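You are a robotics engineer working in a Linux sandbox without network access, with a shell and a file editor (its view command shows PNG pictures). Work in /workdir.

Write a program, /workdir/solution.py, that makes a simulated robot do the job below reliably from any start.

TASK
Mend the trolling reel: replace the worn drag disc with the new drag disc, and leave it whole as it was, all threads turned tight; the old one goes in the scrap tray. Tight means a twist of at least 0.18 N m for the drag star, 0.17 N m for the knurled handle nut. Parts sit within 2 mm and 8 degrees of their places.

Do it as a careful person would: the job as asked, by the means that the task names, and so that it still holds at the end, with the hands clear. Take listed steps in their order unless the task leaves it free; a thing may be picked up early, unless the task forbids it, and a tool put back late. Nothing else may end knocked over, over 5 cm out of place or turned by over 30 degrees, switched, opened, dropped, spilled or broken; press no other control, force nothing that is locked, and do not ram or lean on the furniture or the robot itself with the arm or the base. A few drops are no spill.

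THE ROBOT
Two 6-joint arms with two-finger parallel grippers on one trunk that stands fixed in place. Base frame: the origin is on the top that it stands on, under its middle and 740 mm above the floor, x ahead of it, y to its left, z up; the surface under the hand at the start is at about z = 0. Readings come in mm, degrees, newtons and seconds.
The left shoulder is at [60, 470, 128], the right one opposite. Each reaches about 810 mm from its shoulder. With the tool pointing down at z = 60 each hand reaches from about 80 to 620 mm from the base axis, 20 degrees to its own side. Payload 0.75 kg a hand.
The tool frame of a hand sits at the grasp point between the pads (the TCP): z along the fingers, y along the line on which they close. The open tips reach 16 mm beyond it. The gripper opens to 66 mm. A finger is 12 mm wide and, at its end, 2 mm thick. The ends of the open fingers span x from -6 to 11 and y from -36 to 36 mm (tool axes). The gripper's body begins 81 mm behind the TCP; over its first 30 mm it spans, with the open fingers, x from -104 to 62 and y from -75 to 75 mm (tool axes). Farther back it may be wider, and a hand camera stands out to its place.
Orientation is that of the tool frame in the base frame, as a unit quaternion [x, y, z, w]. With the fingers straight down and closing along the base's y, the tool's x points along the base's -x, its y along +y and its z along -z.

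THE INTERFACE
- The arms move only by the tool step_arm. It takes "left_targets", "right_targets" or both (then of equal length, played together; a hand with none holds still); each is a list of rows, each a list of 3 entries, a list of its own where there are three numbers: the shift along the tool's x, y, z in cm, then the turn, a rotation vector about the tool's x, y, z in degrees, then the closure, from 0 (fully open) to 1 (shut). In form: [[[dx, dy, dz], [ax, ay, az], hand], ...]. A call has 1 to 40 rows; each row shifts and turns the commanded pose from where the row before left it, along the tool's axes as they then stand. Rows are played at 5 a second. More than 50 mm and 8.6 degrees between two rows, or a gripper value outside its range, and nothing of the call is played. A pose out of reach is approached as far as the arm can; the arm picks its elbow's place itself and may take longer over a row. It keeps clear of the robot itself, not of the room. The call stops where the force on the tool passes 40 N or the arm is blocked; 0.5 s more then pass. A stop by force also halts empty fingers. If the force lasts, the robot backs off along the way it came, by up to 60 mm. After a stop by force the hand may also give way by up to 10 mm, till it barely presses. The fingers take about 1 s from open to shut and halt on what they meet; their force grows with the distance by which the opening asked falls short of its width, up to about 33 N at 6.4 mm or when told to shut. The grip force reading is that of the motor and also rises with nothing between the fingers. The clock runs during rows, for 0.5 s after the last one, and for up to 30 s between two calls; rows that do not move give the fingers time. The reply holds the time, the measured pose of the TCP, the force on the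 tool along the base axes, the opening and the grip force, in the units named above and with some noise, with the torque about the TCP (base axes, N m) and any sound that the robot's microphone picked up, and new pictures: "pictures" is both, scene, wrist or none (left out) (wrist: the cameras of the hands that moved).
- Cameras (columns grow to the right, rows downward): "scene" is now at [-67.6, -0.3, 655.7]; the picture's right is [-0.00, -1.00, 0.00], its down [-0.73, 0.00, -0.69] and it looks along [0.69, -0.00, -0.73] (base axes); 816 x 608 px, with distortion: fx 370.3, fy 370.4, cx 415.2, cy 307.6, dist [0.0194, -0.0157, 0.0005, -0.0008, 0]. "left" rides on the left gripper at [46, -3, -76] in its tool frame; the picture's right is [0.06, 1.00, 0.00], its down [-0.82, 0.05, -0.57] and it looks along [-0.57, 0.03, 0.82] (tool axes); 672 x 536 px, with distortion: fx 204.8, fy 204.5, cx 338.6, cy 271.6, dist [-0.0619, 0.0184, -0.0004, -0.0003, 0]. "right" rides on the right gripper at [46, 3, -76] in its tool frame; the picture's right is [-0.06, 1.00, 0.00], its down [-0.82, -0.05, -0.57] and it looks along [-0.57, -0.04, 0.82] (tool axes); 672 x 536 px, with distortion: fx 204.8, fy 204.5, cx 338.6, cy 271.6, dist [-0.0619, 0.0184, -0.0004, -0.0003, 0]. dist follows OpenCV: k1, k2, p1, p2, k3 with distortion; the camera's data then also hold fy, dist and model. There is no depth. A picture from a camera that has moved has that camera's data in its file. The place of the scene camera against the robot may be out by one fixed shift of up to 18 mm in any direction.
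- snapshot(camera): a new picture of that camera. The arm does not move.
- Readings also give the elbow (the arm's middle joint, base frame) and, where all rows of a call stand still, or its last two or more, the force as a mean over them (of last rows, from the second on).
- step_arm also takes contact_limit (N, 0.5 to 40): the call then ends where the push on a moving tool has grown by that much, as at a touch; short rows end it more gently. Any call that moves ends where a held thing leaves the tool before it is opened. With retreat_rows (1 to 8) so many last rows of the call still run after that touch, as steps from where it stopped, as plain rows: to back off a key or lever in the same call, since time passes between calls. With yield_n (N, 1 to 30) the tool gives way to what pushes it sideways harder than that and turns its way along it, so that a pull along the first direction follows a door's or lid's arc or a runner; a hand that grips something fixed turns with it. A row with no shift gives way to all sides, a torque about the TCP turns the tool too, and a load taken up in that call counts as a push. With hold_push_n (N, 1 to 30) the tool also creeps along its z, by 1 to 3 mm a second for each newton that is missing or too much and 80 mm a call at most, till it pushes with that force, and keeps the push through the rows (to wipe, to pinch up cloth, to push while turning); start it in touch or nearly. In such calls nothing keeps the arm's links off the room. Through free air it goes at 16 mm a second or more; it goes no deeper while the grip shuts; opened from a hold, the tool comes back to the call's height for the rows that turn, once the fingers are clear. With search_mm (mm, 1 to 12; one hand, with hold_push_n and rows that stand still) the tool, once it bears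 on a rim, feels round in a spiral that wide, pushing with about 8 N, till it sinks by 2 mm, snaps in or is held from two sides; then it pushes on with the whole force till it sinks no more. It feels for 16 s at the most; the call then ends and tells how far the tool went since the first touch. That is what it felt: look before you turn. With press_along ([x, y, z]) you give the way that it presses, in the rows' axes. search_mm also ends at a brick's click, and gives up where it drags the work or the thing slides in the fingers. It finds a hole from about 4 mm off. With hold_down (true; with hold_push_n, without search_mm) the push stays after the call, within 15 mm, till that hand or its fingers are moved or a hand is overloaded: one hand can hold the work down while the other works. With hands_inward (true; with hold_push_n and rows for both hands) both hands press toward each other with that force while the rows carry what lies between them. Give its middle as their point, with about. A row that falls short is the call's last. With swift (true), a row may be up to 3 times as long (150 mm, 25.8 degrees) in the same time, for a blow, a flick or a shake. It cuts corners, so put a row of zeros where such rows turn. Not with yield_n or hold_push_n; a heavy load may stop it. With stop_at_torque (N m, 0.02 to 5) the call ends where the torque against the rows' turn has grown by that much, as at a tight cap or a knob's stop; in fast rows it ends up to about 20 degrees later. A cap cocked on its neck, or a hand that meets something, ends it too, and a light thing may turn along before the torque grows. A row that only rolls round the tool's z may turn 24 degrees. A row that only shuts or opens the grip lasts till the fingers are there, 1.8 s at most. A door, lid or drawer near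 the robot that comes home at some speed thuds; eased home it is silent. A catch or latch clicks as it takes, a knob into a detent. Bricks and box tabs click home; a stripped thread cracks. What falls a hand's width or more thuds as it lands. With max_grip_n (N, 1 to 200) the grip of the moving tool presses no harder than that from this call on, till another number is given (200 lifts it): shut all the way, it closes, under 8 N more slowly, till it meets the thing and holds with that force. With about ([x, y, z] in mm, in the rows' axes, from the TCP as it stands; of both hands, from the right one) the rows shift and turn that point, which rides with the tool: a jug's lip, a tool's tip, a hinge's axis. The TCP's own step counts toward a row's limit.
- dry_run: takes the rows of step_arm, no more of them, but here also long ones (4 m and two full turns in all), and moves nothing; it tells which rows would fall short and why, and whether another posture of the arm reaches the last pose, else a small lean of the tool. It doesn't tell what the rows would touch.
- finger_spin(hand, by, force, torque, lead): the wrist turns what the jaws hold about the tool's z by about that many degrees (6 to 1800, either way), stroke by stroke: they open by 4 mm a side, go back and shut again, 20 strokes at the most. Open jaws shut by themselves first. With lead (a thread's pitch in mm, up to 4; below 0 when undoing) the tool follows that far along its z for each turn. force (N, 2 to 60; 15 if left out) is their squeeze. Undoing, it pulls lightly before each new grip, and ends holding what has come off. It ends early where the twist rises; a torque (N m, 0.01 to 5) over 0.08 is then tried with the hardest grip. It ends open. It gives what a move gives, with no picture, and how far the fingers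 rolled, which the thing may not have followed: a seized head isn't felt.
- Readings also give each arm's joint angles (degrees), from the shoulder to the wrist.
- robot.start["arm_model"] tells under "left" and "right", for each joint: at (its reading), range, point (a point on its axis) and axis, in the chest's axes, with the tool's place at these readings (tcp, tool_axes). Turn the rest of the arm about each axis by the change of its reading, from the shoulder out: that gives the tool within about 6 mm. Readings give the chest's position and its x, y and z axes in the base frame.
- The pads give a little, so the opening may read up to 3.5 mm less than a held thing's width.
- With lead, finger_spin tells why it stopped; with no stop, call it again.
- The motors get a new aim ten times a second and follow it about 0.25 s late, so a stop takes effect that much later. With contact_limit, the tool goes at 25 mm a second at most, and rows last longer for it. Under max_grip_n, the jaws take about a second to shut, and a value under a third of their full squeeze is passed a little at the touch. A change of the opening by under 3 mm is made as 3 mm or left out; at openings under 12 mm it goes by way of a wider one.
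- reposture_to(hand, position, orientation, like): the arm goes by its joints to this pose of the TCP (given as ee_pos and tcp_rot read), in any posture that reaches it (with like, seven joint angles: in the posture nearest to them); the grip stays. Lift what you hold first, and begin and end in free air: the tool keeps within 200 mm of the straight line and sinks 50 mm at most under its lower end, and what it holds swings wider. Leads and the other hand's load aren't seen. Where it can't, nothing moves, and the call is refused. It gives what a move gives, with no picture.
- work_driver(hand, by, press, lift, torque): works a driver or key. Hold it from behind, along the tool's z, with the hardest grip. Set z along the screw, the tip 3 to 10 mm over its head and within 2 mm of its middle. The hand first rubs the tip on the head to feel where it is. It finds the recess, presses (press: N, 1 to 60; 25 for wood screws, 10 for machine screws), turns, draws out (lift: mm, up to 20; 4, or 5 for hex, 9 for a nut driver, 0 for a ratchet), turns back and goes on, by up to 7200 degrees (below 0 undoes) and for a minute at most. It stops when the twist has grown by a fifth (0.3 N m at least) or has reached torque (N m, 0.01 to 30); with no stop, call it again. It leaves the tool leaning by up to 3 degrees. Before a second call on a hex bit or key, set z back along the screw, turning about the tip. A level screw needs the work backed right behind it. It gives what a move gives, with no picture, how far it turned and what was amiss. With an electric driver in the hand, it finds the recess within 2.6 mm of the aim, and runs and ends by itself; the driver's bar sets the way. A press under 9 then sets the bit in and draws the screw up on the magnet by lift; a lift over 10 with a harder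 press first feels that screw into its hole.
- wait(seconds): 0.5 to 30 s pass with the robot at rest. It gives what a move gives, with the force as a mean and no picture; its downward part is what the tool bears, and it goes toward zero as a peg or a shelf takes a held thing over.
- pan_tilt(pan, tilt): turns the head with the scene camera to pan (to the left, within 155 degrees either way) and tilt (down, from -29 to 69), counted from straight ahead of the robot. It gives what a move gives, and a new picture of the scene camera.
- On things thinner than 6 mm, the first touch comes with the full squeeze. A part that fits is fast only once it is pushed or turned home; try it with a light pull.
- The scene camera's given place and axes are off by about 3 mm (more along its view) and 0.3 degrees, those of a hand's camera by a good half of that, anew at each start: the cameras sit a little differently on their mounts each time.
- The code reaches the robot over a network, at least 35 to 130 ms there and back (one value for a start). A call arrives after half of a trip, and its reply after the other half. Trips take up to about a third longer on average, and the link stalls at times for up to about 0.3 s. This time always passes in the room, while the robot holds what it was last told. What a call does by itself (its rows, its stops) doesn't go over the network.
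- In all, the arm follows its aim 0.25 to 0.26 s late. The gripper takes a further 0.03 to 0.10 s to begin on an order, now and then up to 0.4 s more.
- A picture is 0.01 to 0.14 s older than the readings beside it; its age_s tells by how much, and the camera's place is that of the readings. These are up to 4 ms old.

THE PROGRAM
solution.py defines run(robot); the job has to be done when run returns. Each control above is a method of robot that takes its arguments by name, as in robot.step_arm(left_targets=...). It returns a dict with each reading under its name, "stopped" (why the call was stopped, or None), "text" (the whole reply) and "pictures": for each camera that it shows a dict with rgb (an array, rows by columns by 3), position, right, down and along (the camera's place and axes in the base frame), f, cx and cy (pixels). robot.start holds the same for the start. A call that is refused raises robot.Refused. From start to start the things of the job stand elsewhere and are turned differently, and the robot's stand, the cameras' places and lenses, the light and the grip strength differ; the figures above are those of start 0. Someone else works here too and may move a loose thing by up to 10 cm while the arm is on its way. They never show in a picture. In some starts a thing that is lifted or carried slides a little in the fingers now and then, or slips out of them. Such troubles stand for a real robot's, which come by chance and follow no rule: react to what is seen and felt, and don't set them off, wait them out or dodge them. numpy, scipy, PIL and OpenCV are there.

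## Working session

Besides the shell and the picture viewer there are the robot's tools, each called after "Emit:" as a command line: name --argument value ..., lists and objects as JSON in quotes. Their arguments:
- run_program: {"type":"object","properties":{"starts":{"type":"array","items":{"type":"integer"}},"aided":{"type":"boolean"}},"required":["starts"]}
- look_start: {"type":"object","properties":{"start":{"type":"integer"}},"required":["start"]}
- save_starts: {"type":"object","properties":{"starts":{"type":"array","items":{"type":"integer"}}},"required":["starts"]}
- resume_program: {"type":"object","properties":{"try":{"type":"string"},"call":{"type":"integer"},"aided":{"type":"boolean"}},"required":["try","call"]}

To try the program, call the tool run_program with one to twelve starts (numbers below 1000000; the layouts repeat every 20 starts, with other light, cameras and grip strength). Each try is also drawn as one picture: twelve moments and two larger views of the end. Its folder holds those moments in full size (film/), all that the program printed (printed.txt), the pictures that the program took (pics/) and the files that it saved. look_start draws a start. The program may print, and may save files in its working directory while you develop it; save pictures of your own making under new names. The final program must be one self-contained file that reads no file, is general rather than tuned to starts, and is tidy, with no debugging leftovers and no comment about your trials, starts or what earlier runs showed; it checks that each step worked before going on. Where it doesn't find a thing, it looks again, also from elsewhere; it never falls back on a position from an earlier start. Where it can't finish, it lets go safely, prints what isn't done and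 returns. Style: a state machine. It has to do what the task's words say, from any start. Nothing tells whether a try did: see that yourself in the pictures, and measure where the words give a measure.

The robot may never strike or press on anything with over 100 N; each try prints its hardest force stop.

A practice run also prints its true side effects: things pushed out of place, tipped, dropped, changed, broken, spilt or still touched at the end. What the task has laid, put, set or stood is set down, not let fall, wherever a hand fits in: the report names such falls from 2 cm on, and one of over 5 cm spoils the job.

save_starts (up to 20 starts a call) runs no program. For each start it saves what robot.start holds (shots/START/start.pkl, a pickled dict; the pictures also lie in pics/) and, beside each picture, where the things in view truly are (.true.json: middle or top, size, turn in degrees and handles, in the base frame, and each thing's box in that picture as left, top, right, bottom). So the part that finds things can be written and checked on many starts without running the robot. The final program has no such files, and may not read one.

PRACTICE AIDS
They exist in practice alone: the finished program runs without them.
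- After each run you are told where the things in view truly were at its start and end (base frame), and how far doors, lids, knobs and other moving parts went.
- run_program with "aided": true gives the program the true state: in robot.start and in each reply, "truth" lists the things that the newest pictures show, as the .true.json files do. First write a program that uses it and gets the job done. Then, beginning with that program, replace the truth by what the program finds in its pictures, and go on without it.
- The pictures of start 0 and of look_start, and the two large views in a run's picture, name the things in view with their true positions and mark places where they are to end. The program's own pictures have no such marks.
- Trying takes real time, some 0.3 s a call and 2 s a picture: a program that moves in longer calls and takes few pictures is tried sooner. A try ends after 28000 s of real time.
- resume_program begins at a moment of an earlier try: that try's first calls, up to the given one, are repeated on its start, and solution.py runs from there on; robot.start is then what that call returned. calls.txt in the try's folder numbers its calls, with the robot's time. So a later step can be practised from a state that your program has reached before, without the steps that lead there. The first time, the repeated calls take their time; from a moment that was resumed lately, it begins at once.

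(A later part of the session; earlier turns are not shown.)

Emit:
run_program --starts '[20,23,26,29,32]' --aided true

```text
start 20: the program ran to its end; ended at 440 s after 287 calls; force stops 0; side effects: reel disc worn was dropped, not set down; picture: runs/031_start20/film.png
truly, at the start (base frame, mm): new drag disc middle [262.0, 64.0, 19.0], turned -88.0 degrees; drag spring stack middle [300.0, 200.0, 118.0], turned -90.0 degrees; crank handle middle [300.0, 200.0, 160.0], turned -90.0 degrees; gear cover middle [300.0, 200.0, 99.0], turned -90.0 degrees; drag star middle [300.0, 200.0, 138.0], turned -90.0 degrees; knurled handle nut middle [300.0, 200.0, 160.0], turned -90.0 degrees; scrap tray top [372.0, -72.0, 4.0], turned -106.0 degrees; white stand middle [262.0, 64.0, 8.0], turned -88.0 degrees; leaflet middle [613.0, 183.0, 133.0], turned -98.0 degrees
truly, at the end (base frame, mm): main gear middle [300.0, 200.0, 92.0], turned -90.0 degrees; new drag disc middle [262.0, 64.0, 19.0], turned -88.0 degrees; pressure plate middle [331.0, 233.0, 99.0], turned -84.0 degrees; drag spring stack middle [219.0, 257.0, 4.0], turned -99.0 degrees; crank handle middle [345.0, 221.0, 103.0], turned -90.0 degrees; gear cover middle [207.0, 333.0, 11.0], turned -167.0 degrees; drag star middle [457.0, 234.0, 5.0], turned 162.0 degrees; knurled handle nut middle [125.0, 349.0, 12.0], turned -51.0 degrees; worn drag disc middle [254.0, 243.0, 15.0], turned -93.0 degrees; scrap tray top [372.0, -72.0, 4.0], turned -106.0 degrees; white stand middle [262.0, 64.0, 8.0], turned -88.0 degrees

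start 23: the program ran to its end; ended at 1193 s after 358 calls; force stops 2, the hardest at 44 N; side effects: none; picture: runs/031_start23/film.png
truly, at the start (base frame, mm): new drag disc middle [231.0, 86.0, 19.0], turned -90.0 degrees; drag spring stack middle [300.0, 200.0, 118.0], turned -90.0 degrees; crank handle middle [300.0, 200.0, 160.0], turned -90.0 degrees; gear cover middle [300.0, 200.0, 99.0], turned -90.0 degrees; drag star middle [300.0, 200.0, 138.0], turned -90.0 degrees; knurled handle nut middle [300.0, 200.0, 160.0], turned -90.0 degrees; scrap tray top [318.0, -80.0, 4.0], turned -115.0 degrees; white stand middle [231.0, 86.0, 8.0], turned -90.0 degrees; leaflet middle [561.0, 134.0, 133.0], turned -99.0 degrees
truly, at the end (base frame, mm): new drag disc middle [231.0, 86.0, 19.0], turned -90.0 degrees; drag spring stack middle [300.0, 200.0, 118.0], turned -90.0 degrees; crank handle middle [300.0, 200.0, 160.0], turned -94.0 degrees; gear cover middle [300.0, 200.0, 99.0], turned -90.0 degrees; drag star middle [300.0, 200.0, 138.0], turned -90.0 degrees; knurled handle nut middle [300.0, 200.0, 166.0], turned -23.0 degrees; scrap tray top [318.0, -80.0, 4.0], turned -115.0 degrees; leaflet middle [561.0, 134.0, 133.0], turned -99.0 degrees; white stand middle [231.0, 86.0, 8.0], turned -90.0 degrees
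Stopped, because the left hand finds no free way. Not done: the new disc is not refitted; the drag star is not refitted; the crank is not refitted; the handle nut is not refitted; the worn disc is not in the scrap tray.

start 26: the program ran to its end; ended at 474 s after 299 calls; force stops 0; side effects: reel disc worn was dropped, not set down; picture: runs/031_start26/film.png
truly, at the start (base frame, mm): new drag disc middle [270.0, -13.0, 19.0], turned -78.0 degrees; drag spring stack middle [300.0, 150.0, 118.0], turned -90.0 degrees; crank handle middle [300.0, 150.0, 160.0], turned -90.0 degrees; gear cover middle [300.0, 150.0, 99.0], turned -90.0 degrees; drag star middle [300.0, 150.0, 138.0], turned -90.0 degrees; knurled handle nut middle [300.0, 150.0, 160.0], turned -90.0 degrees; scrap tray top [236.0, -127.0, 4.0], turned -106.0 degrees; white stand middle [270.0, -13.0, 8.0], turned -78.0 degrees; leaflet middle [609.0, 182.0, 133.0], turned -84.0 degrees
truly, at the end (base frame, mm): main gear middle [300.0, 150.0, 92.0], turned -90.0 degrees; new drag disc middle [263.0, -12.0, 19.0], turned -78.0 degrees; pressure plate middle [389.0, 253.0, 6.0], turned 180.0 degrees; spacer sleeve middle [187.0, 164.0, 9.0], turned -172.0 degrees; crank handle middle [278.0, 288.0, 9.0], turned 58.0 degrees; gear cover middle [310.0, -17.0, 14.0], turned 55.0 degrees; drag star middle [233.0, 201.0, 12.0], turned -17.0 degrees; knurled handle nut middle [130.0, 2.0, 12.0], turned -98.0 degrees; worn drag disc middle [342.0, 112.0, 91.0], turned -88.0 degrees; scrap tray top [236.0, -127.0, 4.0], turned -106.0 degrees; white stand middle [269.0, -13.0, 8.0], turned -78.0 degrees; leaflet middle [609.0, 182.0, 133.0], turned -84.0 degrees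; scrap tray middle [236.0, -127.0, 11.0], turned -106.0 degrees

start 29: the program ran to its end; ended at 1568 s after 702 calls; force stops 11, the hardest at 54 N; side effects: none; picture: runs/031_start29/film.png
truly, at the start (base frame, mm): new drag disc middle [264.0, -45.0, 19.0], turned -76.0 degrees; drag spring stack middle [300.0, 150.0, 118.0], turned -90.0 degrees; crank handle middle [300.0, 150.0, 160.0], turned -90.0 degrees; gear cover middle [300.0, 150.0, 99.0], turned -90.0 degrees; drag star middle [300.0, 150.0, 138.0], turned -90.0 degrees; knurled handle nut middle [300.0, 150.0, 160.0], turned -90.0 degrees; scrap tray top [294.0, -149.0, 4.0], turned -90.0 degrees
truly, at the end (base frame, mm): new drag disc middle [264.0, -45.0, 19.0], turned -76.0 degrees; drag spring stack middle [300.0, 150.0, 118.0], turned -90.0 degrees; crank handle middle [326.0, 329.0, 9.0], turned 107.0 degrees; gear cover middle [300.0, 150.0, 100.0], turned -84.0 degrees; drag star middle [300.0, 150.0, 141.0], turned -1.0 degrees; knurled handle nut middle [357.0, 18.0, 8.0], turned 87.0 degrees; scrap tray top [294.0, -149.0, 4.0], turned -90.0 degrees; scrap tray middle [294.0, -149.0, 11.0], turned -90.0 degrees
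Stopped, because the gear cover is not to be found. Not done: the new disc is not refitted; the gear cover is not refitted; the spring stack is not refitted; the spacer sleeve is not refitted; the drag star is not refitted; the crank is not refitted; the handle nut is not refitted; the worn disc is not in the scrap tray.

start 32: the program ran to its end; ended at 469 s after 290 calls; force stops 0; side effects: reel disc worn was dropped, not set down; picture: runs/031_start32/film.png
truly, at the start (base frame, mm): new drag disc middle [229.0, -9.0, 19.0], turned -113.0 degrees; drag spring stack middle [300.0, 150.0, 118.0], turned -90.0 degrees; crank handle middle [300.0, 150.0, 160.0], turned -90.0 degrees; gear cover middle [300.0, 150.0, 99.0], turned -90.0 degrees; drag star middle [300.0, 150.0, 138.0], turned -90.0 degrees; knurled handle nut middle [300.0, 150.0, 160.0], turned -90.0 degrees; scrap tray top [383.0, -155.0, 4.0], turned -74.0 degrees; white stand middle [229.0, -9.0, 8.0], turned -113.0 degrees; leaflet middle [640.0, 124.0, 133.0], turned -100.0 degrees
truly, at the end (base frame, mm): main gear middle [300.0, 150.0, 92.0], turned -90.0 degrees; new drag disc middle [229.0, -9.0, 19.0], turned -113.0 degrees; pressure plate middle [387.0, 249.0, 28.0], turned -163.0 degrees; drag spring stack middle [328.0, 254.0, 4.0], turned 39.0 degrees; spacer sleeve middle [176.0, 139.0, 6.0], turned -87.0 degrees; crank handle middle [167.0, 268.0, 9.0], turned -167.0 degrees; gear cover middle [379.0, 266.0, 11.0], turned -151.0 degrees; drag star middle [207.0, 221.0, 5.0], turned 148.0 degrees; knurled handle nut middle [237.0, 93.0, 8.0], turned -95.0 degrees; worn drag disc middle [394.0, 40.0, 3.0], turned 21.0 degrees; scrap tray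 top [383.0, -155.0, 4.0], turned -74.0 degrees; white stand middle [229.0, -9.0, 8.0], turned -113.0 degrees; scrap tray middle [383.0, -155.0, 11.0], turned -74.0 degrees; leaflet middle [640.0, 124.0, 133.0], turned -100.0 degrees
```

```bash
cd /workdir; ls; ls src; wc -l src/*.py; cat b.sh r.sh lg.sh
```

```text
__pycache__
an1.py
an10.py
an11.py
an12.py
an13.py
an2.py
an20.py
an21.py
an3.py
an4.py
an5.py
an6.py
an7.py
an8.py
an9.py
b.sh
base.py
cam.py
e1.py
e2.py
e3.py
e4.py
e5.py
e6.py
e7.py
ed.py
fit0.pkl
fit0.py
kin.py
lg.sh
mont.py
pics
r.sh
runs
sh.py
shots
solution.py
src
src_v1
src_v2
src_v3
start0
t1.py
t2.py
tw.py
v
v_layouts.txt
a_head.py
b_arm.py
c_vision.py
d_parts.py
e_bench.py
f_hands.py
g_job.py
x1.py
x10.py
x11.py
x12.py
x13.py
x14.py
x2.py
x3.py
x4.py
x5.py
x6.py
x7.py
x8.py
x9.py
x_common.py
y_cfg.py
z_debug.py
    69 src/a_head.py
   409 src/b_arm.py
   339 src/c_vision.py
   216 src/d_parts.py
   122 src/e_bench.py
   294 src/f_hands.py
   536 src/g_job.py
    24 src/x1.py
    17 src/x10.py
     7 src/x11.py
    25 src/x12.py
    25 src/x13.py
    27 src/x14.py
    20 src/x2.py
    41 src/x3.py
    13 src/x4.py
    25 src/x5.py
    25 src/x6.py
    26 src/x7.py
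     9 src/x8.py
    14 src/x9.py
    68 src/x_common.py
     1 src/y_cfg.py
   119 src/z_debug.py
  2471 total
#!/bin/bash
cd /workdir; f=""; for x in "$@"; do f="$f src/$x.py"; done; cat src/a_head.py src/b_arm.py src/c_vision.py src/d_parts.py src/e_bench.py src/f_hands.py src/g_job.py $f > solution.py; python -m py_compile solution.py
#!/bin/bash
# usage: r.sh run call [state] [stop-expression] [extra files]
cd /workdir
echo "CFG.update(resume=('$1', $2), state=${3:-None}, stop=lambda job, name: ${4:-False})" > src/y_cfg.py
./b.sh z_debug y_cfg "${@:5}"
#!/bin/bash
# usage: lg.sh run [tail lines]
grep -v '^  File\|^    [~^ ]*$\|^Traceback\|^    [a-zA-Z].*(.*)$\|^<run_path' /workdir/runs/$1/log.txt | tail -${2:-30} | cut -c1-${3:-200}
```

```bash
cd /workdir; cat src/a_head.py src/b_arm.py
```

```text
import cv2
import numpy as np
from scipy.spatial.transform import Rotation

DOWN = np.diag([-1.0, 1.0, -1.0])
UP = np.array([0.0, 0.0, 1.0])
FLAT = np.array([1.0, 1.0, 0.0])
TIP = 16.0
PAD = 3.0
FULL_OPENING = 66.0


class Trouble(Exception):
    """A step did not work."""


def turn(vector):
    return Rotation.from_rotvec(vector, degrees=True).as_matrix()


def angles(matrix):
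    return Rotation.from_matrix(matrix).as_rotvec(degrees=True)


def about_z(degrees):
    return turn([0.0, 0.0, degrees])


def wrap(degrees, period=360.0):
    return (degrees + period / 2) % period - period / 2


def attitude(turns):
    """A hand's attitude: its yaw, then its lean about the level x and y. A number alone is a yaw without lean."""
    return np.r_[turns, 0.0, 0.0][:3]


def hand_axes(turns):
    yaw, *lean = attitude(turns)
    return about_z(yaw) @ turn([*lean, 0.0]) @ DOWN


def tips_at(point, turns):
    """Where the TCP has to be for the middle between the fingertips to be at the point."""
    return point - hand_axes(turns) @ [PAD, 0.0, TIP]


def heading(rot):
    return float(np.degrees(np.arctan2(rot[1, 0], rot[0, 0])))


def tilt(rot):
    return float(np.degrees(np.arccos(np.clip(rot[2, 2], -1, 1))))


def lever(arm):
    """How the end of a lever shifts for each degree that it is turned about x, y and z."""
    return np.cross(np.eye(3), arm).T * np.pi / 180


def square_up(matrix):
    u, _, v = np.linalg.svd(matrix)
    return u @ v


def length(vector):
    return float(np.linalg.norm(vector))


# ---------------------------------------------------------------- the arm

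JOINTS = [0, 1, 3, 4, 5, 6]
WAIST = 75.0
EASY_REACH, FULL_REACH, STRAIGHT = 0.96, 0.984, 0.99


class Chain:
    """The arm's nominal geometry."""

    def __init__(self, start, side):
        model = start["arm_model"][side]
        chest = np.array(start["chest position"])
        chest[:2] = np.where(abs(chest[:2]) < 1, 0, chest[:2])
        self.home = np.array(model["at"])[JOINTS]
        self.limits = np.array(model["range"])[JOINTS] + [3, -3]
        self.limits[0] = np.clip(self.limits[0], -WAIST, WAIST)
        self.points = np.array(model["point"])[JOINTS] + chest
        axes = np.array(model["axis"])[JOINTS]
        self.axes = axes / np.linalg.norm(axes, axis=1)[:, None]
        self.tcp = np.array(model["tcp"]) + chest
        self.tool = square_up(np.array(model["tool_axes"]).T)

    def links(self, q):
        turns = turn(self.axes * (q - self.home)[:, None])
        rot, shift = np.eye(3), np.zeros(3)
        points, axes = np.empty((6, 3)), np.empty((6, 3))
        for i in range(6):
            points[i], axes[i] = rot @ self.points[i] + shift, rot @ self.axes[i]
            rot = rot @ turns[i]
            shift = points[i] - rot @ self.points[i]
        return rot @ self.tcp + shift, rot @ self.tool, points, axes

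    def pose(self, q):
        return self.links(q)[:2]

    def jacobian(self, q):
        p, _, points, axes = self.links(q)
        return np.vstack([np.cross(axes, p - points).T * np.pi / 180, axes.T])

    def weight(self, q):
        """Gravity's torque on shoulder and elbow, about a usual value."""
        p, _, points, axes = self.links(q)
        middles = np.array([0.35 * points[1] + 0.65 * points[2], (points[2] + points[4]) / 2, (points[4] + p) / 2])
        loads = np.outer([7.8e-3, 7.4e-3, 7.1e-3], -UP)
        return np.array([np.cross(middles - points[1], loads).sum(0) @ axes[1] - 5.5,
                         np.cross(middles[1:] - points[2], loads[1:]).sum(0) @ axes[2] - 3.4])

    def stretch(self, wrist):
        """How straight the arm is with its wrist at that point: 1 at the end of its reach."""
        return length(wrist - self.points[1]) / np.linalg.norm(np.diff(self.points[[1, 2, 4]], axis=0), axis=1).sum()

    def solve(self, p, rot, q, pose=None):
        """Joint angles near q that give the pose, or None."""
        q = np.array(q, float)
        for _ in range(40):
            p_now, rot_now = (pose or self.pose)(q)
            error = np.r_[p - p_now, angles(rot @ rot_now.T)]
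            if abs(error).max() < 0.01:
                return q
            step = np.linalg.lstsq(self.jacobian(q), error, rcond=1e-6)[0]
            q += step * min(1.0, 15.0 / abs(step).max())
        return None


class Calibration:
    """Where hand and camera truly are for given joint readings, learnt from views of the reel and from touch.

    Terms: turn and shift of the arm's foot, joint offsets, joint gains, sag of shoulder and elbow,
    shift and turn of the camera on its mount, and how far red and wood spread in its pictures.
    """

    SPREAD = np.r_[0.8, 0.8, 2.0, 15, 15, 3, 2.5, 1.0, 1.0, 2.5, 2.5, 3.0, [0.4] * 6, 0.15, 0.2,
                   [1.8] * 3, [0.2] * 3, 0.4, 0.4]
    UNMODELLED = np.array([0.3, 0.3, 0.4, 0.08, 0.08, 0.06])

    def __init__(self, chain, mount):
        self.chain, self.mount = chain, mount
        self.terms = np.r_[np.zeros(len(self.SPREAD) - 2), -0.3, -0.3]
        self.prior, self.spread = self.terms.copy(), self.SPREAD.copy()
        self.views, self.touches, self.shifts = [], [], []
        self.anchors, self.weights = np.zeros((0, 3)), np.zeros((0, 6))

    def _hand(self, q):
        x = self.terms
        true_q = q + x[6:12] + x[12:18] * (q - self.chain.home) / 57.3
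        true_q[1:3] += x[18:20] * self.chain.weight(q)
        p, rot = self.chain.pose(true_q)
        foot, lean = self.chain.points[0], turn(x[:3])
        return foot + x[3:6] + lean @ (p - foot), lean @ rot

    def _kernel(self, a, b):
        return np.exp(-((a[:, None] - b[None]) ** 2).sum(-1) / (2 * 90.0 ** 2))

    def hand(self, q):
        p, rot = self._hand(q)
        rest = self._kernel(p[None], self.anchors)[0] @ self.weights
        return p + rest[:3], turn(rest[3:]) @ rot

    def mounted(self):
        return self.mount[0] + self.terms[20:23], turn(self.terms[23:26]) @ self.mount[1]

    def camera(self, q):
        p, rot = self.hand(q)
        offset, tilt = self.mounted()
        return p + rot @ offset, rot @ tilt

    def add_fingers(self, view, width):
        """Take in where a picture shows the open fingers, which tells how the camera sits."""
        shift = camera_shift(view, self.mount, width)
        if shift is not None:
            self.shifts.append(shift)
            self.prior[20:23] = self.terms[20:23] = np.median(self.shifts, axis=0)
            self.spread[20:23] = 0.3, 0.25, 0.9

    def add_view(self, q, camera_p, camera_rot, covariance, spill):
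        """Take in a camera pose; covariance is that of the hand's shift and turn, spill their change with the colours'."""
        rot = camera_rot @ self.mount[1].T
        offset = rot @ self.mount[0]
        optics = np.hstack([np.vstack([rot, np.zeros((3, 3))]), np.vstack([lever(-offset) @ rot, rot]), -spill])
        twins = [i for i, view in enumerate(self.views) if abs(view[0] - q).max() < 4]
        if len(twins) > 1:
            del self.views[twins[0]]
        self.views = self.views[-45:] + [(q.copy(), camera_p - offset, rot, covariance, optics)]
        self._update()

    def add_touch(self, q, height):
        """Take in the TCP's true height."""
        p, rot = self.hand(q)
        self.touches.append((q.copy(), np.r_[p[:2], height], rot, np.diag([50, 50, 0.15, 20, 20, 20]) ** 2, np.zeros((6, 8))))
        self._update()

    def _update(self):
        sights = self.touches + self.views
        n = len(sights)
        self.anchors = np.array([self._hand(sight[0])[0] for sight in sights])
        field = np.kron(self._kernel(self.anchors, self.anchors), np.diag(self.UNMODELLED ** 2))
        trust = np.ones(n)
        for _ in range(2 if n < 4 else 1):
            misses, slopes = zip(*(self._linearise(*sight) for sight in sights))
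            slope = np.vstack(slopes)
            gap = np.concatenate(misses) + slope @ (self.terms - self.prior)
            for _ in range(4):
                total = field + (slope * self.spread ** 2) @ slope.T
                for i, sight in enumerate(sights):
                    total[6 * i:6 * i + 6, 6 * i:6 * i + 6] += sight[3] / trust[i]
                alpha = np.linalg.solve(total, gap)
                scores = np.array([a @ sight[3] @ a / t ** 2 for a, sight, t in zip(alpha.reshape(n, 6), sights, trust)])
                trust = np.minimum(1.0, 10.0 / np.maximum(scores, 1e-6))
            self.terms = self.prior + self.spread ** 2 * (slope.T @ alpha)
        self.weights = alpha.reshape(n, 6) * self.UNMODELLED ** 2

    def _linearise(self, q, seen_p, seen_rot, _, optics):
        p, rot = self._hand(q)
        jac = self.chain.jacobian(q + self.terms[6:12])
        miss = np.r_[seen_p - p, angles(seen_rot @ rot.T)] - optics @ self.terms[20:]
        return miss, np.hstack([np.vstack([lever(p - self.chain.points[0]), np.eye(3)]), np.eye(6, 3),
                                jac, jac * (q - self.chain.home) / 57.3, jac[:, 1:3] * self.chain.weight(q), optics])


class Friction:
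    """Per joint: reading = command + bias + sag * load - slack * direction, learnt as the arm moves."""

    def __init__(self):
        self.x = np.array([[0, 0.22, 0], [0.45, 0.58, 0.2], [0, 0.47, 0], [0, 0.3, 0], [0, 0.2, 0], [0, 0.36, 0]])
        self.cov = np.array([np.diag([0.3, 0.08, 0.06]) ** 2 for _ in range(6)])
        self.cov[[0, 3, 4, 5], 2, 2] = 0

    @staticmethod
    def _rows(load, direction):
        return np.c_[np.ones(6), -direction, [0, load[0], load[1], 0, 0, 0]]

    def lag(self, load, direction):
        return (self._rows(load, direction) * self.x).sum(1)

    def learn(self, load, direction, lag, moved):
        rows = self._rows(load, direction)
        for j in range(6):
            self.cov[j, 0, 0] += 0.03 ** 2
            surprise = lag[j] - rows[j] @ self.x[j]
            if moved[j] or surprise * direction[j] < 0:
                gain = self.cov[j] @ rows[j] / (rows[j] @ self.cov[j] @ rows[j] + 0.1 ** 2)
                self.x[j] += gain * surprise
                self.cov[j] -= np.outer(gain, rows[j] @ self.cov[j])
        self.x[:, 1] = np.clip(self.x[:, 1], 0.05, 1.2)

    def doubt(self):
        self.cov[:, 0, 0] += 0.4 ** 2


class Arm:
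    """One arm, moved by true poses of its TCP."""

    def __init__(self, robot, side):
        self.robot, self.side = robot, side
        self.chain = Chain(robot.start, side)
        self.friction = Friction()
        self.closure = 1 - robot.start[side + "_gripper_width"] / FULL_OPENING
        self.closure = min(1.0, max(0.0, self.closure))
        self.load = self.hold = None
        self.grip, self.calibrated = 0.0, False
        self.idle_twists, self.sounds = [], []
        self.read(robot.start)
        self.command = self.q.copy()
        self.heading = np.zeros(6)
        p, rot = self.chain.pose(self.q)
        picture = robot.start["pictures"].get(side) or robot.snapshot(camera=side)["pictures"][side]
        view = View(picture)
        self.calibration = Calibration(self.chain, (rot.T @ (view.p - p), rot.T @ view.rot))
        self.aim = attitude(self.yaw())

    def read(self, reply):
        self.reply = reply
        rough = np.array(reply[self.side + "_joint angles"])[JOINTS]
        p, rot = self.chain.pose(rough)
        read_rot = Rotation.from_quat(reply[self.side + "_tcp_rot"]).as_matrix()
        error = np.r_[np.array(reply[self.side + "_ee_pos"]) - p, angles(read_rot @ rot.T), np.zeros(6)]
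        scale = np.r_[[10.0] * 3, [20.0] * 3, [25.0] * 6]
        system = np.vstack([self.chain.jacobian(rough), np.eye(6)]) * scale[:, None]
        self.q = rough + np.linalg.lstsq(system, error * scale, rcond=None)[0]
        self.width = reply[self.side + "_gripper_width"]
        self.force = np.array(reply.get(self.side + "_mean force", reply[self.side + "_wrist_force"]))
        self.twist = float(np.array(reply[self.side + "_moment"]) @ read_rot[:, 2])

    def pose(self):
        return self.calibration.hand(self.q)

    def position(self):
        return self.pose()[0]

    def attitude(self):
        """The hand's attitude. Its yaw is not wrapped: it follows the wrist's roll through its whole range."""
        _, _, points, axes = self.chain.links(self.q)
        rough = self.bearing(points[4]) + self.q[5] * np.sign(axes[5, 2])
        rot = self.pose()[1] @ DOWN
        _, _, z, w = Rotation.from_matrix(rot).as_quat()
        yaw = rough + wrap(np.degrees(2 * np.arctan2(z, w)) - rough)
        return np.r_[yaw, angles(about_z(-yaw) @ rot)[:2]]

    def yaw(self):
        return float(self.attitude()[0])

    def bearing(self, p):
        reach = p - self.chain.points[0]
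        return float(np.degrees(np.arctan2(reach[1], reach[0])))

    def radius(self, p):
        return length((p - self.chain.points[0]) * FLAT)

    def stretch(self, p, turns=0.0):
        """How straight the arm is with the TCP at p; above 1 where the waist does not get there."""
        foot, x = self.chain.points[0], self.calibration.terms
        wrist = p - hand_axes(turns)[:, 2] * length(self.chain.tcp - self.chain.points[4])
        wrist = foot + (wrist - foot - x[3:6]) @ turn(x[:3])
        return self.chain.stretch(wrist) + (abs(self.bearing(wrist) * self.chain.axes[0, 2] - x[6]) > WAIST - 0.7)

    def within_reach(self, p, turns=0.0, stretch=FULL_REACH):
        """The point itself, or one near it at its height that the hand gets to."""
        p = np.array(p, float)
        for _ in range(60):
            excess = self.stretch(p, turns) - stretch
            if excess <= 0:
                break
            toward = (self.chain.points[0] - p) * FLAT
            if abs(self.bearing(p)) > WAIST - 6 or excess > 0.4:
                toward = np.array([1.0, np.sign(toward[1]), 0.0])
            p += 4 * toward / length(toward)
        return p

    def yaw_range(self, p):
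        """The least and the greatest yaw that the wrist's roll allows with the hand at p."""
        return self.bearing(p) - 160.0, self.bearing(p) + 160.0

    def joints_for(self, p, rot, near=None):
        q = self.chain.solve(np.asarray(p, float), rot, self.q if near is None else near, self.calibration.hand)
        if q is None or (q < self.chain.limits[:, 0]).any() or (q > self.chain.limits[:, 1]).any():
            return None
        return q if self.chain.stretch(self.chain.links(q)[2][4]) < STRAIGHT else None

    def reaches(self, p, turns):
        bearing, axes = self.bearing(p), self.chain.axes
        near = np.array([bearing * np.sign(axes[0, 2]), 10, 70, 0, 60, (turns[0] - bearing) * np.sign(axes[5, 2])])
        return self.joints_for(p, hand_axes(turns), near) is not None

    def rebase(self):
        """After a call that moved the command by itself: take it to lie where the arm is."""
        self.heading = np.zeros(6)
        self.command = self.q - self.friction.lag(self.chain.weight(self.q), self.heading)
        self.friction.doubt()

    def play(self, commands, still=0, **options):
        """Run joint commands as rows of step_arm; tells whether all were run to the end."""
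        rows = []
        for command in commands:
            (p0, rot0), (p1, rot1) = self.chain.pose(self.command), self.chain.pose(command)
            swing = angles(rot0.T @ rot1)
            n = int(max(1, np.ceil(length(p1 - p0) / 48), np.ceil(length(swing) / 8.4)))
            for i in range(n):
                shift = (rot0 @ turn(swing * i / n)).T @ (p1 - p0) / n
                rows.append([(shift / 10).tolist(), (swing / n).tolist(), self.closure])
            self.command = command
        rows += [[[0, 0, 0], [0, 0, 0], self.closure]] * still
        while rows:
            batch, rows = rows[:40], rows[40:]
            if not self.step(batch, **options):
                return False
        return True

    def step(self, rows, **options):
        self.read(self.robot.step_arm(**{self.side + "_targets": rows}, **options))
        self.sounds += [line for line in self.reply["text"].splitlines() if line.startswith("heard")]
        done = not (self.reply["stopped"] or any("out of reach" in key for key in self.reply))
        if not done:
            self.rebase()
        if self.load and self.width < self.grip - 4:
            raise Trouble("the %s has slipped" % self.load.name)
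        return done

    def line(self, poses, speed=150.0):
        """Joint angles, one set a row, along straight lines through poses given as position and attitude."""
        last, q, path = np.r_[self.position(), self.attitude()], self.q, []
        for pose in poses:
            n = int(max(1, np.ceil(length((pose - last)[:3]) * 5 / speed), np.ceil(length((pose - last)[3:]) / 8.4)))
            for between in np.linspace(last, pose, n + 1)[1:]:
                q = self.joints_for(between[:3], hand_axes(between[3:]), q)
                if q is None:
                    return None
                path.append(q)
            last = pose
        return path

    def follow(self, path, free=True, still=1, **options):
        before, last, commands = self.q, self.q, []
        for q in path:
            self.heading = np.where(abs(q - last) > 0.02, np.sign(q - last), self.heading * (last is not before))
            commands.append(q - self.friction.lag(self.chain.weight(q), self.heading))
            last = q
        heading = self.heading
        done = self.play(commands, still, **options)
        if done and free:
            recent = path[-4] if len(path) > 3 else before
            moved = ((self.q - recent) * heading > 0.12) & ((path[-1] - recent) * heading > 0)
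            self.friction.learn(self.chain.weight(self.q), heading, self.q - self.command, moved)
        return done

    def move(self, p, turns=None, speed=60.0, **options):
        """Go straight to p; the attitude stays the one last aimed at, unless another is given."""
        self.aim = self.aim if turns is None else attitude(turns)
        path = self.line([np.r_[p, self.aim]], speed)
        if path is None:
            raise Trouble("a pose is out of the %s arm's reach" % self.side)
        return self.follow(path, **options)

    def lift(self, rise, **options):
        return self.move(self.within_reach(self.position() + rise * UP, self.aim), **options)

    def settle(self, p, within=0.4, tries=4, height=1.0):
        """Close in on a pose in free air; the last bit is made up by the waist and the wrist."""
        rot = hand_axes(self.aim)
        for _ in range(tries):
            p_now, rot_now = self.pose()
            error = np.r_[p - p_now, angles(rot @ rot_now.T)]
            if length(error[:2]) < within and abs(error[2]) < height and length(error[3:5]) < 0.8 and abs(error[5]) < 1:
                return True
            scale = np.array([10, 10, 2.5 / height, 4, 4, 2])
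            system = np.vstack([self.chain.jacobian(self.q) * scale[:, None], np.diag([0.5, 5, 4, 3, 0.5, 0.5])])
            step = np.linalg.lstsq(system, np.r_[error * scale, np.zeros(6)], rcond=None)[0]
            self.follow([self.q + np.where(abs(step) > 0.025, step, 0)])
        return False

    def roll(self, degrees, rise=0.0, step=23.0, still=0, **options):
        """Turn the hand about the middle of its pads (above zero: anticlockwise from above) while it rises."""
        n = int(max(1, np.ceil(abs(degrees) / step)))
        rows = [[[0, 0, -rise / n / 10], [0, 0, -degrees / n], self.closure]] * n
        rows += [[[0, 0, 0], [0, 0, 0], self.closure]] * still
        p, rot = self.chain.pose(self.command)
        turned = rot @ about_z(-degrees)
        near = self.command + np.r_[np.zeros(5), degrees * np.sign(self.chain.links(self.q)[3][5, 2])]
        self.command = self.chain.solve(p - rot[:, 2] * rise + (rot - turned)[:, 0] * PAD, turned, near)
        done = self.step(rows, about=[PAD, 0, 0], **options)
        self.aim = attitude(self.yaw())
        if not self.load and abs(degrees) > 90:
            self.idle_twists.append(abs(self.twist))
        return done

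    def set_opening(self, width, **options):
        self.closure = float(np.clip(1 - width / FULL_OPENING, 0, 1))
        self.play([], still=2, **options)

    def still_holds(self):
        """Let the fingers finish closing, and see whether there is anything between them."""
        self.grip = 0.0
        self.play([], still=4)
        self.grip, self.load = self.width, self.load if self.width > 3 else None
        return self.load is not None

    def held(self):
        """The pose of the part in the fingers."""
        p, rot = self.pose()
        return p + rot @ self.hold[0], rot @ self.hold[1]

    def picture(self):
        reply = self.robot.snapshot(camera=self.side)
        view = View(reply["pictures"][self.side])
        view.p, view.rot = self.calibration.camera(self.q)
        hide_fingers(view, self.calibration.mounted(), self.width)
        return view
```

```bash
cd /workdir; cat src/c_vision.py
```

```text
# ---------------------------------------------------------------- pictures


class View:
    """A picture, balanced on the grey of the bench, with its camera."""

    def __init__(self, picture):
        self.rgb = picture["rgb"]
        self.p = np.array(picture["position"], float)
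        self.rot = square_up(np.array([picture["right"], picture["down"], picture["along"]], float).T)
        self.matrix = np.array([[picture["f"], 0, picture["cx"]],
                                [0, picture.get("fy", picture["f"]), picture["cy"]], [0, 0, 1.0]])
        self.dist = np.array(picture.get("dist", np.zeros(5)), float)
        image = self.rgb.astype(np.float32)
        rows = slice(0, 220, 4) if self.matrix[0, 0] < 260 else slice(image.shape[0] // 3, None, 4)
        pixels = image[rows, ::4].reshape(-1, 3)
        plain = (np.ptp(pixels, axis=1) < 0.3 * pixels.max(1)) & (pixels.sum(1) > 200)
        self.image = image / np.median(pixels[plain] if plain.sum() > 50 else pixels + 1, axis=0)
        self.free = np.zeros(image.shape[:2], np.float32)
        self.free[3:-3, 3:-3] = 1

    def project(self, points, pose=None):
        p, rot = pose or (self.p, self.rot)
        local = (np.asarray(points, float) - p) @ rot
        depth = np.maximum(local[..., 2], 1e-3)
        x, y = local[..., 0] / depth, local[..., 1] / depth
        r2 = np.minimum(x * x + y * y, 8.0)
        k1, k2, p1, p2, k3 = self.dist
        radial = 1 + r2 * (k1 + r2 * (k2 + r2 * k3))
        u = x * radial + 2 * p1 * x * y + p2 * (r2 + 2 * x * x)
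        v = y * radial + p1 * (r2 + 2 * y * y) + 2 * p2 * x * y
        return np.stack([u, v], -1) * self.matrix[[0, 1], [0, 1]] + self.matrix[:2, 2]

    def rays(self, pixels):
        flat = cv2.undistortPointsIter(np.asarray(pixels, float).reshape(-1, 1, 2), self.matrix, self.dist,
                                       None, None, (cv2.TERM_CRITERIA_COUNT, 25, 0)).reshape(-1, 2)
        return np.c_[flat, np.ones(len(flat))] @ self.rot.T

    def at_height(self, pixels, z):
        rays = self.rays(pixels)
        return self.p + rays * (z - self.p[2]) / np.minimum(rays[:, 2:], -1e-3)

    def sample(self, pixels, image=None):
        pixels = np.asarray(pixels, np.float32)
        return cv2.remap(self.image if image is None else image, pixels[..., 0], pixels[..., 1], cv2.INTER_LINEAR)

    def shows(self, pixels):
        """Which pixels lie in the picture and are not hidden by the gripper."""
        return self.sample(pixels[None], self.free)[0] > 0.99 if len(pixels) else np.zeros(0, bool)

    def hide(self, points):
        hull = cv2.convexHull(np.clip(self.project(points), -2000, 2000).astype(np.int32))
        cv2.fillConvexPoly(self.free, hull, 0)
        cv2.polylines(self.free, [hull], True, 0, 6)

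    def is_bare(self, points):
        """Whether the bench is plain at the points, as far as they are in sight."""
        pixels = self.project(points)
        shown = self.shows(pixels)
        soft = cv2.GaussianBlur(self.image, (0, 0), 1.0)
        level = np.log(soft.mean(-1) + 0.05)
        slope = np.hypot(cv2.Sobel(level, -1, 1, 0), cv2.Sobel(level, -1, 0, 1)) / 8
        odd = (slope > 0.045) | (np.ptp(soft, axis=-1) > 0.2 * soft.mean(-1)) | (soft.max(-1) < 0.33)
        return (self.sample(pixels[None], odd.astype(np.float32))[0][shown] > 0.5).sum() < 4


def colours(c):
    r, g, b = c[..., 0], c[..., 1], c[..., 2]
    total, span = r + g + b + 1e-3, c.max(-1) - c.min(-1)
    return {"red": (r > 0.52 * total) & (g - b < 0.22 * (r - b)) & (r - g > 0.1),
            "wood": (r - b > 0.18 * total) & (g - b > 0.25 * (r - b)) & (g - b < 0.58 * (r - b)) & (total > 0.45),
            "gold": (r - b > 0.25 * total) & (g - b > 0.5 * (r - b)) & (g < r) & (total > 0.45),
            "grey": (span < 0.07 * total) & (total > 1.2),
            "dark": (total < 1.0) & (span < 0.09)}


def ring(radius, z, middle=(0.0, 0.0), n=48):
    a = np.arange(n) * 2 * np.pi / n
    return np.c_[middle[0] + radius * np.cos(a), middle[1] + radius * np.sin(a), np.full(n, float(z))]


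def lathe(profile, middle=(0.0, 0.0), n=48):
    return np.vstack([ring(radius, z, middle, n) for radius, z in profile])


def block(xs, ys, zs):
    return np.array([[x, y, z] for x in xs for y in ys for z in zs], float)


def silhouette(view, points, pose=None, gap=2.5):
    """The outline of a convex body, as points on the body and the outline's direction at each."""
    p, rot = pose or (view.p, view.rot)
    local = (points - p) @ rot
    if local[:, 2].min() < 8:
        return np.zeros((0, 6))
    flat = (local[:, :2] / local[:, 2:] * view.matrix[0, 0]).astype(np.float32)
    first = cv2.convexHull(flat, returnPoints=False).ravel()
    second = np.roll(first, -1)
    spans = np.linalg.norm(flat[first] - flat[second], axis=1)
    counts = np.clip(np.round(spans / gap), 1, 80).astype(int)
    which = np.repeat(np.arange(len(first)), counts)
    f = np.concatenate([(np.arange(k) + 0.5) / k for k in counts])
    keep = (spans[which] < 12) | (np.minimum(f, 1 - f) * spans[which] > 2.5)
    a, b = points[first[which[keep]]], points[second[which[keep]]]
    return np.hstack([a + (b - a) * f[keep, None], (b - a) / np.linalg.norm(b - a, axis=1)[:, None]])


def outline(view, points, pose=None, gap=2.5):
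    return traced_edges(view, silhouette(view, points, pose, gap), pose)


EDGE_MIX = {"wood": np.array([1.0, 0.0, -1.0]), "red": np.array([0.26, -0.63, 0.37])}


def colour_edges(view, pixels, normals, kind, reach):
    """Along each normal, where a colour ends: offsets in pixels, and which of them were found."""
    steps = np.arange(-reach - 3, reach + 3.01, 0.5)
    profile = view.sample(pixels[:, None] + normals[:, None] * steps[None, :, None])
    seen = colours(profile)
    inside = seen[kind].astype(int)
    outside = (seen["grey"] if kind == "wood" else ~seen[kind] & ~seen["dark"]).astype(int)
    m = len(steps) - 12
    votes = sum(inside[:, i:i + m] + outside[:, i + 9:i + 9 + m] for i in range(4))
    level = profile @ EDGE_MIX[kind]
    if kind == "red":
        level = level / (profile.sum(-1) + 0.3)
    score = np.where(votes >= 7, level[:, 4:4 + m] - level[:, 8:8 + m], -1)
    best, each = score.argmax(1), np.arange(len(pixels))
    window = level[each[:, None], best[:, None] + np.arange(13)]
    high, low = window[:, 1:3].mean(1), window[:, 10:12].mean(1)
    filled = ((window[:, 3:10] - low[:, None]) / np.maximum(high - low, 1e-3)[:, None]).sum(1)
    return steps[best + 6] + (filled - 3.5) / 2, (score[each, best] > 0) & (high - low > 0.02)


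def sharpest_edges(view, pixels, normals, reach, rising=False):
    """Along each normal, where the picture changes most: offsets in pixels, and how much it changes there."""
    steps = np.arange(-reach - 1.25, reach + 1.3, 0.5)
    across = pixels[:, None] + normals[:, None] * steps[None, :, None]
    along = normals[:, None, ::-1] * [1, -1]
    profile = sum(view.sample(across + k * along) for k in (-1, 0, 1)) / 3
    profile = np.sqrt(np.minimum(profile, 1.6) + 0.05)
    change = profile[:, 3:] - profile[:, :-3]
    change = np.maximum(change.mean(-1), 0) if rising else np.sqrt((change ** 2).mean(-1))
    middles = steps[1:-2] + 0.25
    peaks = (change[:, 1:-1] >= change[:, :-2]) & (change[:, 1:-1] >= change[:, 2:])
    best = (peaks * np.sqrt(change[:, 1:-1]) * np.exp(-0.5 * (middles[1:-1] / reach) ** 2)).argmax(1)
    each = np.arange(len(pixels))
    before, at, after = (change[each, best + k] for k in range(3))
    between = np.clip((after - before) / np.maximum(4 * (2 * at - before - after), 1e-6), -0.25, 0.25)
    return middles[best + 1] + between, at * peaks[each, best]


def trace(corners, gap, closed=True, margin=0.0):
    """Points along a chain of corners, and the direction of the chain at each."""
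    corners = np.asarray(corners, float)
    points, directions = [], []
    for a, b in zip(corners, np.roll(corners, -1, 0) if closed else corners[1:]):
        span = length(b - a)
        n = max(1, round((span - 2 * margin) / gap))
        points += [a + (b - a) * (margin + (span - 2 * margin) * (i + 0.5) / n) / span for i in range(n)]
        directions += [(b - a) / span] * n
    return np.hstack([points, directions])


def traced_edges(view, chain, pose=None):
    pixels = view.project(chain[:, :3], pose)
    along = view.project(chain[:, :3] + 0.05 * chain[:, 3:], pose) - pixels
    return chain[:, :3], pixels, np.c_[along[:, 1], -along[:, 0]] / (np.linalg.norm(along, axis=1)[:, None] + 1e-12)


def robust_fit(residual, spread, scale, x=None, rounds=5):
    """Gauss-Newton with a Cauchy loss and a pull to zero; gives the values, their information and the residuals."""
    x = np.zeros(len(spread)) if x is None else x.copy()
    errors = residual(x)
    slope = np.array([(residual(x + step) - errors) / 0.01 for step in np.eye(len(x)) * 0.01]).T
    for _ in range(rounds):
        weighted = slope.T / (1 + (errors / scale) ** 2)
        information = weighted @ slope
        prior = (0.5 / np.asarray(spread, float)) ** 2
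        x -= np.linalg.solve(information + np.diag(prior), weighted @ errors + prior * x)
        errors = residual(x)
    return x, information, errors


# ---------------------------------------------------------------- the fingers, as their camera sees them

FINGER = np.array([[15.9, 4.8, -12.3], [8.1, 0.0, TIP], [-1.95, 0.0, TIP], [-5.5, 0.0, -4.1]])


def finger_corners(width, side):
    return (FINGER + [0, width / 2, 0]) * [1, side, 1]


def hide_fingers(view, mount, width):
    """Marks the part of a hand camera's picture that the gripper takes up."""
    rows, columns = view.free.shape
    mask = np.zeros((rows, columns), np.uint8)
    for side in (-1, 1):
        c, a, b, d = view.project(finger_corners(width, side), mount)
        shoulder = a + (c - a) * (254 - a[1]) / (c[1] - a[1])
        heel = b + (d - b) * 12 - [side * 25, 0]
        border = columns * (side > 0)
        cv2.fillPoly(mask, [np.round([shoulder, a, b, heel, (border, heel[1]), (border, 250)]).astype(np.int32)], 1)
    view.free[cv2.dilate(mask, np.ones((7, 7), np.uint8)) > 0] = 0


def camera_shift(view, mount, width):
    """How far the camera sits from its nominal mount, by the outline of the open fingers; or None."""
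    chain = np.vstack([trace(finger_corners(width, side)[::-side], 0.8, False, 1.5) for side in (-1, 1)])
    shift = np.zeros(3)
    for reach in (12, 6, 3, 2):
        points, pixels, normals = traced_edges(view, chain, (mount[0] + shift, mount[1]))
        offsets, change = sharpest_edges(view, pixels, normals, reach, rising=True)
        edges = pixels + normals * offsets[:, None]
        good = (change > 0.03) & (view.sample((edges - 2.5 * normals)[None])[0].max(1) < 0.65)
        if good.mean() < 0.6:
            return None

        def residual(x):
            return ((view.project(points, (mount[0] + x, mount[1])) - edges) * normals).sum(1)[good]

        shift, _, errors = robust_fit(residual, [3, 3, 3], reach / 4, shift)
    return shift if np.median(abs(errors)) < 0.3 else None


# ---------------------------------------------------------------- the reel's fixed body

CAGE = np.array([19.6, 0.0])
BOARD = block((-48.3, 121.0), (-70.3, 70.3), (0.0, 9.7))
SIDE_PLATE = lathe([(50.0, 88.0), (52.1, 84.3)], CAGE, 72)
PLATE_FOOT = ring(52.1, 75.3, CAGE, 72)
SHAFT_TOP = 160.0
KNOB_TOP = 175.0


def wall_angle(points, camera):
    """How steeply the camera looks at the side plate's wall at these points; at a glancing angle it looks grey."""
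    outward, sight = points[:, :2] - CAGE, camera - points
    sine = (outward * sight[:, :2]).sum(1) / np.linalg.norm(outward, axis=1) / np.linalg.norm(sight, axis=1)
    return np.degrees(np.arcsin(sine))


class Reel:
    """The reel's place: its shaft stands on `foot`, its board runs along `yaw`."""

    def __init__(self, foot, yaw):
        self.foot, self.yaw = np.array([foot[0], foot[1], 0.0]), yaw
        self.rot = about_z(yaw)

    @classmethod
    def find(cls, view):
        """The reel as a picture from afar shows it, by its red side plate and its wooden board; or None."""
        seen = {k: v.astype(np.float32) for k, v in colours(view.image).items()}
        grid = np.stack([*np.meshgrid(np.arange(60, 560, 2.0), np.arange(-500, 500, 2.0)), np.full((500, 250), 86.0)], -1)
        radii = 2 * np.hypot(*np.mgrid[-36:37, -36:37])
        stamp = (radii < 52).astype(np.float32) - ((radii > 58) & (radii < 70))
        red = cv2.filter2D(view.sample(view.project(grid), seen["red"]), -1, stamp / (stamp > 0).sum())
        _, share, _, (column, row) = cv2.minMaxLoc(red)
        if share < 0.3:
            return None
        top = block(np.arange(-58, 132, 4.0), np.arange(-80, 81, 4.0), (10.0,))
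        inside = (abs(top[:, 0] - 36.4) < 84.7) & (abs(top[:, 1]) < 70.3)
        wood = seen["wood"] - seen["grey"]

        def score(reel):
            on_board = view.sample(view.project(reel.place(top))[None], wood)[0] @ np.where(inside, 1.0, -1.0)
            return on_board + 40 * view.sample(view.project(reel.place(ring(6.0, 165.0)))[None], seen["gold"]).mean()

        def placed(x):
            return cls(grid[row, column, :2] + x[:2] - about_z(x[2])[:2, :2] @ CAGE, wrap(x[2]))

        best = max((np.array([0.0, 0.0, yaw]) for yaw in range(0, 360, 5)), key=lambda x: score(placed(x)))
        for step in (2.0, 2.0, 2.0, 1.0, 1.0):
            best = max((best + x for x in block(*[(0, -step, step)] * 3)), key=lambda x: score(placed(x)))
        return placed(best)

    def place(self, points):
        return np.asarray(points, float) @ self.rot.T + self.foot

    def axis(self, z):
        return self.foot + z * UP

    def bodies(self, camera):
        red_wall = PLATE_FOOT[wall_angle(PLATE_FOOT, (camera - self.foot) @ self.rot) > 18]
        return {"red": self.place(np.vstack([SIDE_PLATE, red_wall])), "wood": self.place(BOARD)}

    def rough_pose(self, view, reach=45):
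        """The camera's pose, turned so that board and side plate fall on their colours."""
        seen = {k: v * view.free for k, v in colours(cv2.blur(view.image, (3, 3))).items()}
        masks = np.zeros((2,) + view.image.shape[:2], np.float32)
        for mask, body in zip(masks, self.bodies(view.p).values()):
            pixels = outline(view, body)[1]
            if len(pixels) > 2:
                cv2.fillPoly(mask, [np.clip(pixels, -2000, 2000).astype(np.int32)], 1)
        masks[1][masks[0] > 0] = 0
        gains = (seen["red"] - 0.5 * seen["grey"] - seen["wood"], seen["wood"] - seen["grey"])
        score = sum(cv2.matchTemplate(np.pad(g, reach), m, cv2.TM_CCORR) for g, m in zip(gains, masks))
        middle = view.project(self.place(SIDE_PLATE.mean(0)))
        found, expected = view.rays([middle + cv2.minMaxLoc(score)[3] - reach, middle])
        swing = np.cross(found, expected) / length(found) / length(expected)
        return view.p, turn(np.degrees(swing)) @ view.rot

    def fit(self, view, pivot, rough=False):
        """The camera's true pose, its covariance (shift of `pivot`, turn) and how it depends on colour spill; or None."""
        pose = self.rough_pose(view) if rough else (view.p, view.rot)
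        for reach in (8, 6, 4, 2, 2) if rough else (4, 2, 2):
            found = []
            for kind, body in self.bodies(pose[0]).items():
                points, pixels, normals = outline(view, body, pose)
                if len(points) == 0:
                    return None
                offsets, good = colour_edges(view, pixels, normals, kind, reach)
                good &= view.shows(pixels + normals * offsets[:, None])
                local = (points - self.foot) @ self.rot
                if kind == "wood":
                    good &= local[:, 0] < 75
                else:
                    good &= abs(wall_angle(local, (pose[0] - self.foot) @ self.rot) - 18) > 6
                if good.sum() < 25:
                    return None
                edges = pixels + normals * offsets[:, None]
                found.append(np.c_[points, edges, normals, np.full(len(good), len(found))][good])
            found = np.vstack(found)

            def shifted(x, p=pose[0], rot=pose[1]):
                return pivot + x[:3] + turn(x[3:6]) @ (p - pivot), turn(x[3:6]) @ rot

            def residual(x):
                spill = x[6 + found[:, 7].astype(int)]
                return ((view.project(found[:, :3], shifted(x)) - found[:, 3:5]) * found[:, 5:7]).sum(1) + spill

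            x, information, errors = robust_fit(residual, [10, 10, 10, 5, 5, 5, 1e-4, 1e-4], reach / 5)
            pose = shifted(x)
        if np.median(abs(errors)) > 0.4:
            return None
        covariance = np.linalg.inv(information[:6, :6] + 1e-4 * np.eye(6))
        return *pose, covariance + np.diag([0.1, 0.1, 0.15, 0.04, 0.04, 0.04]) ** 2, -covariance @ information[:6, 6:]
```

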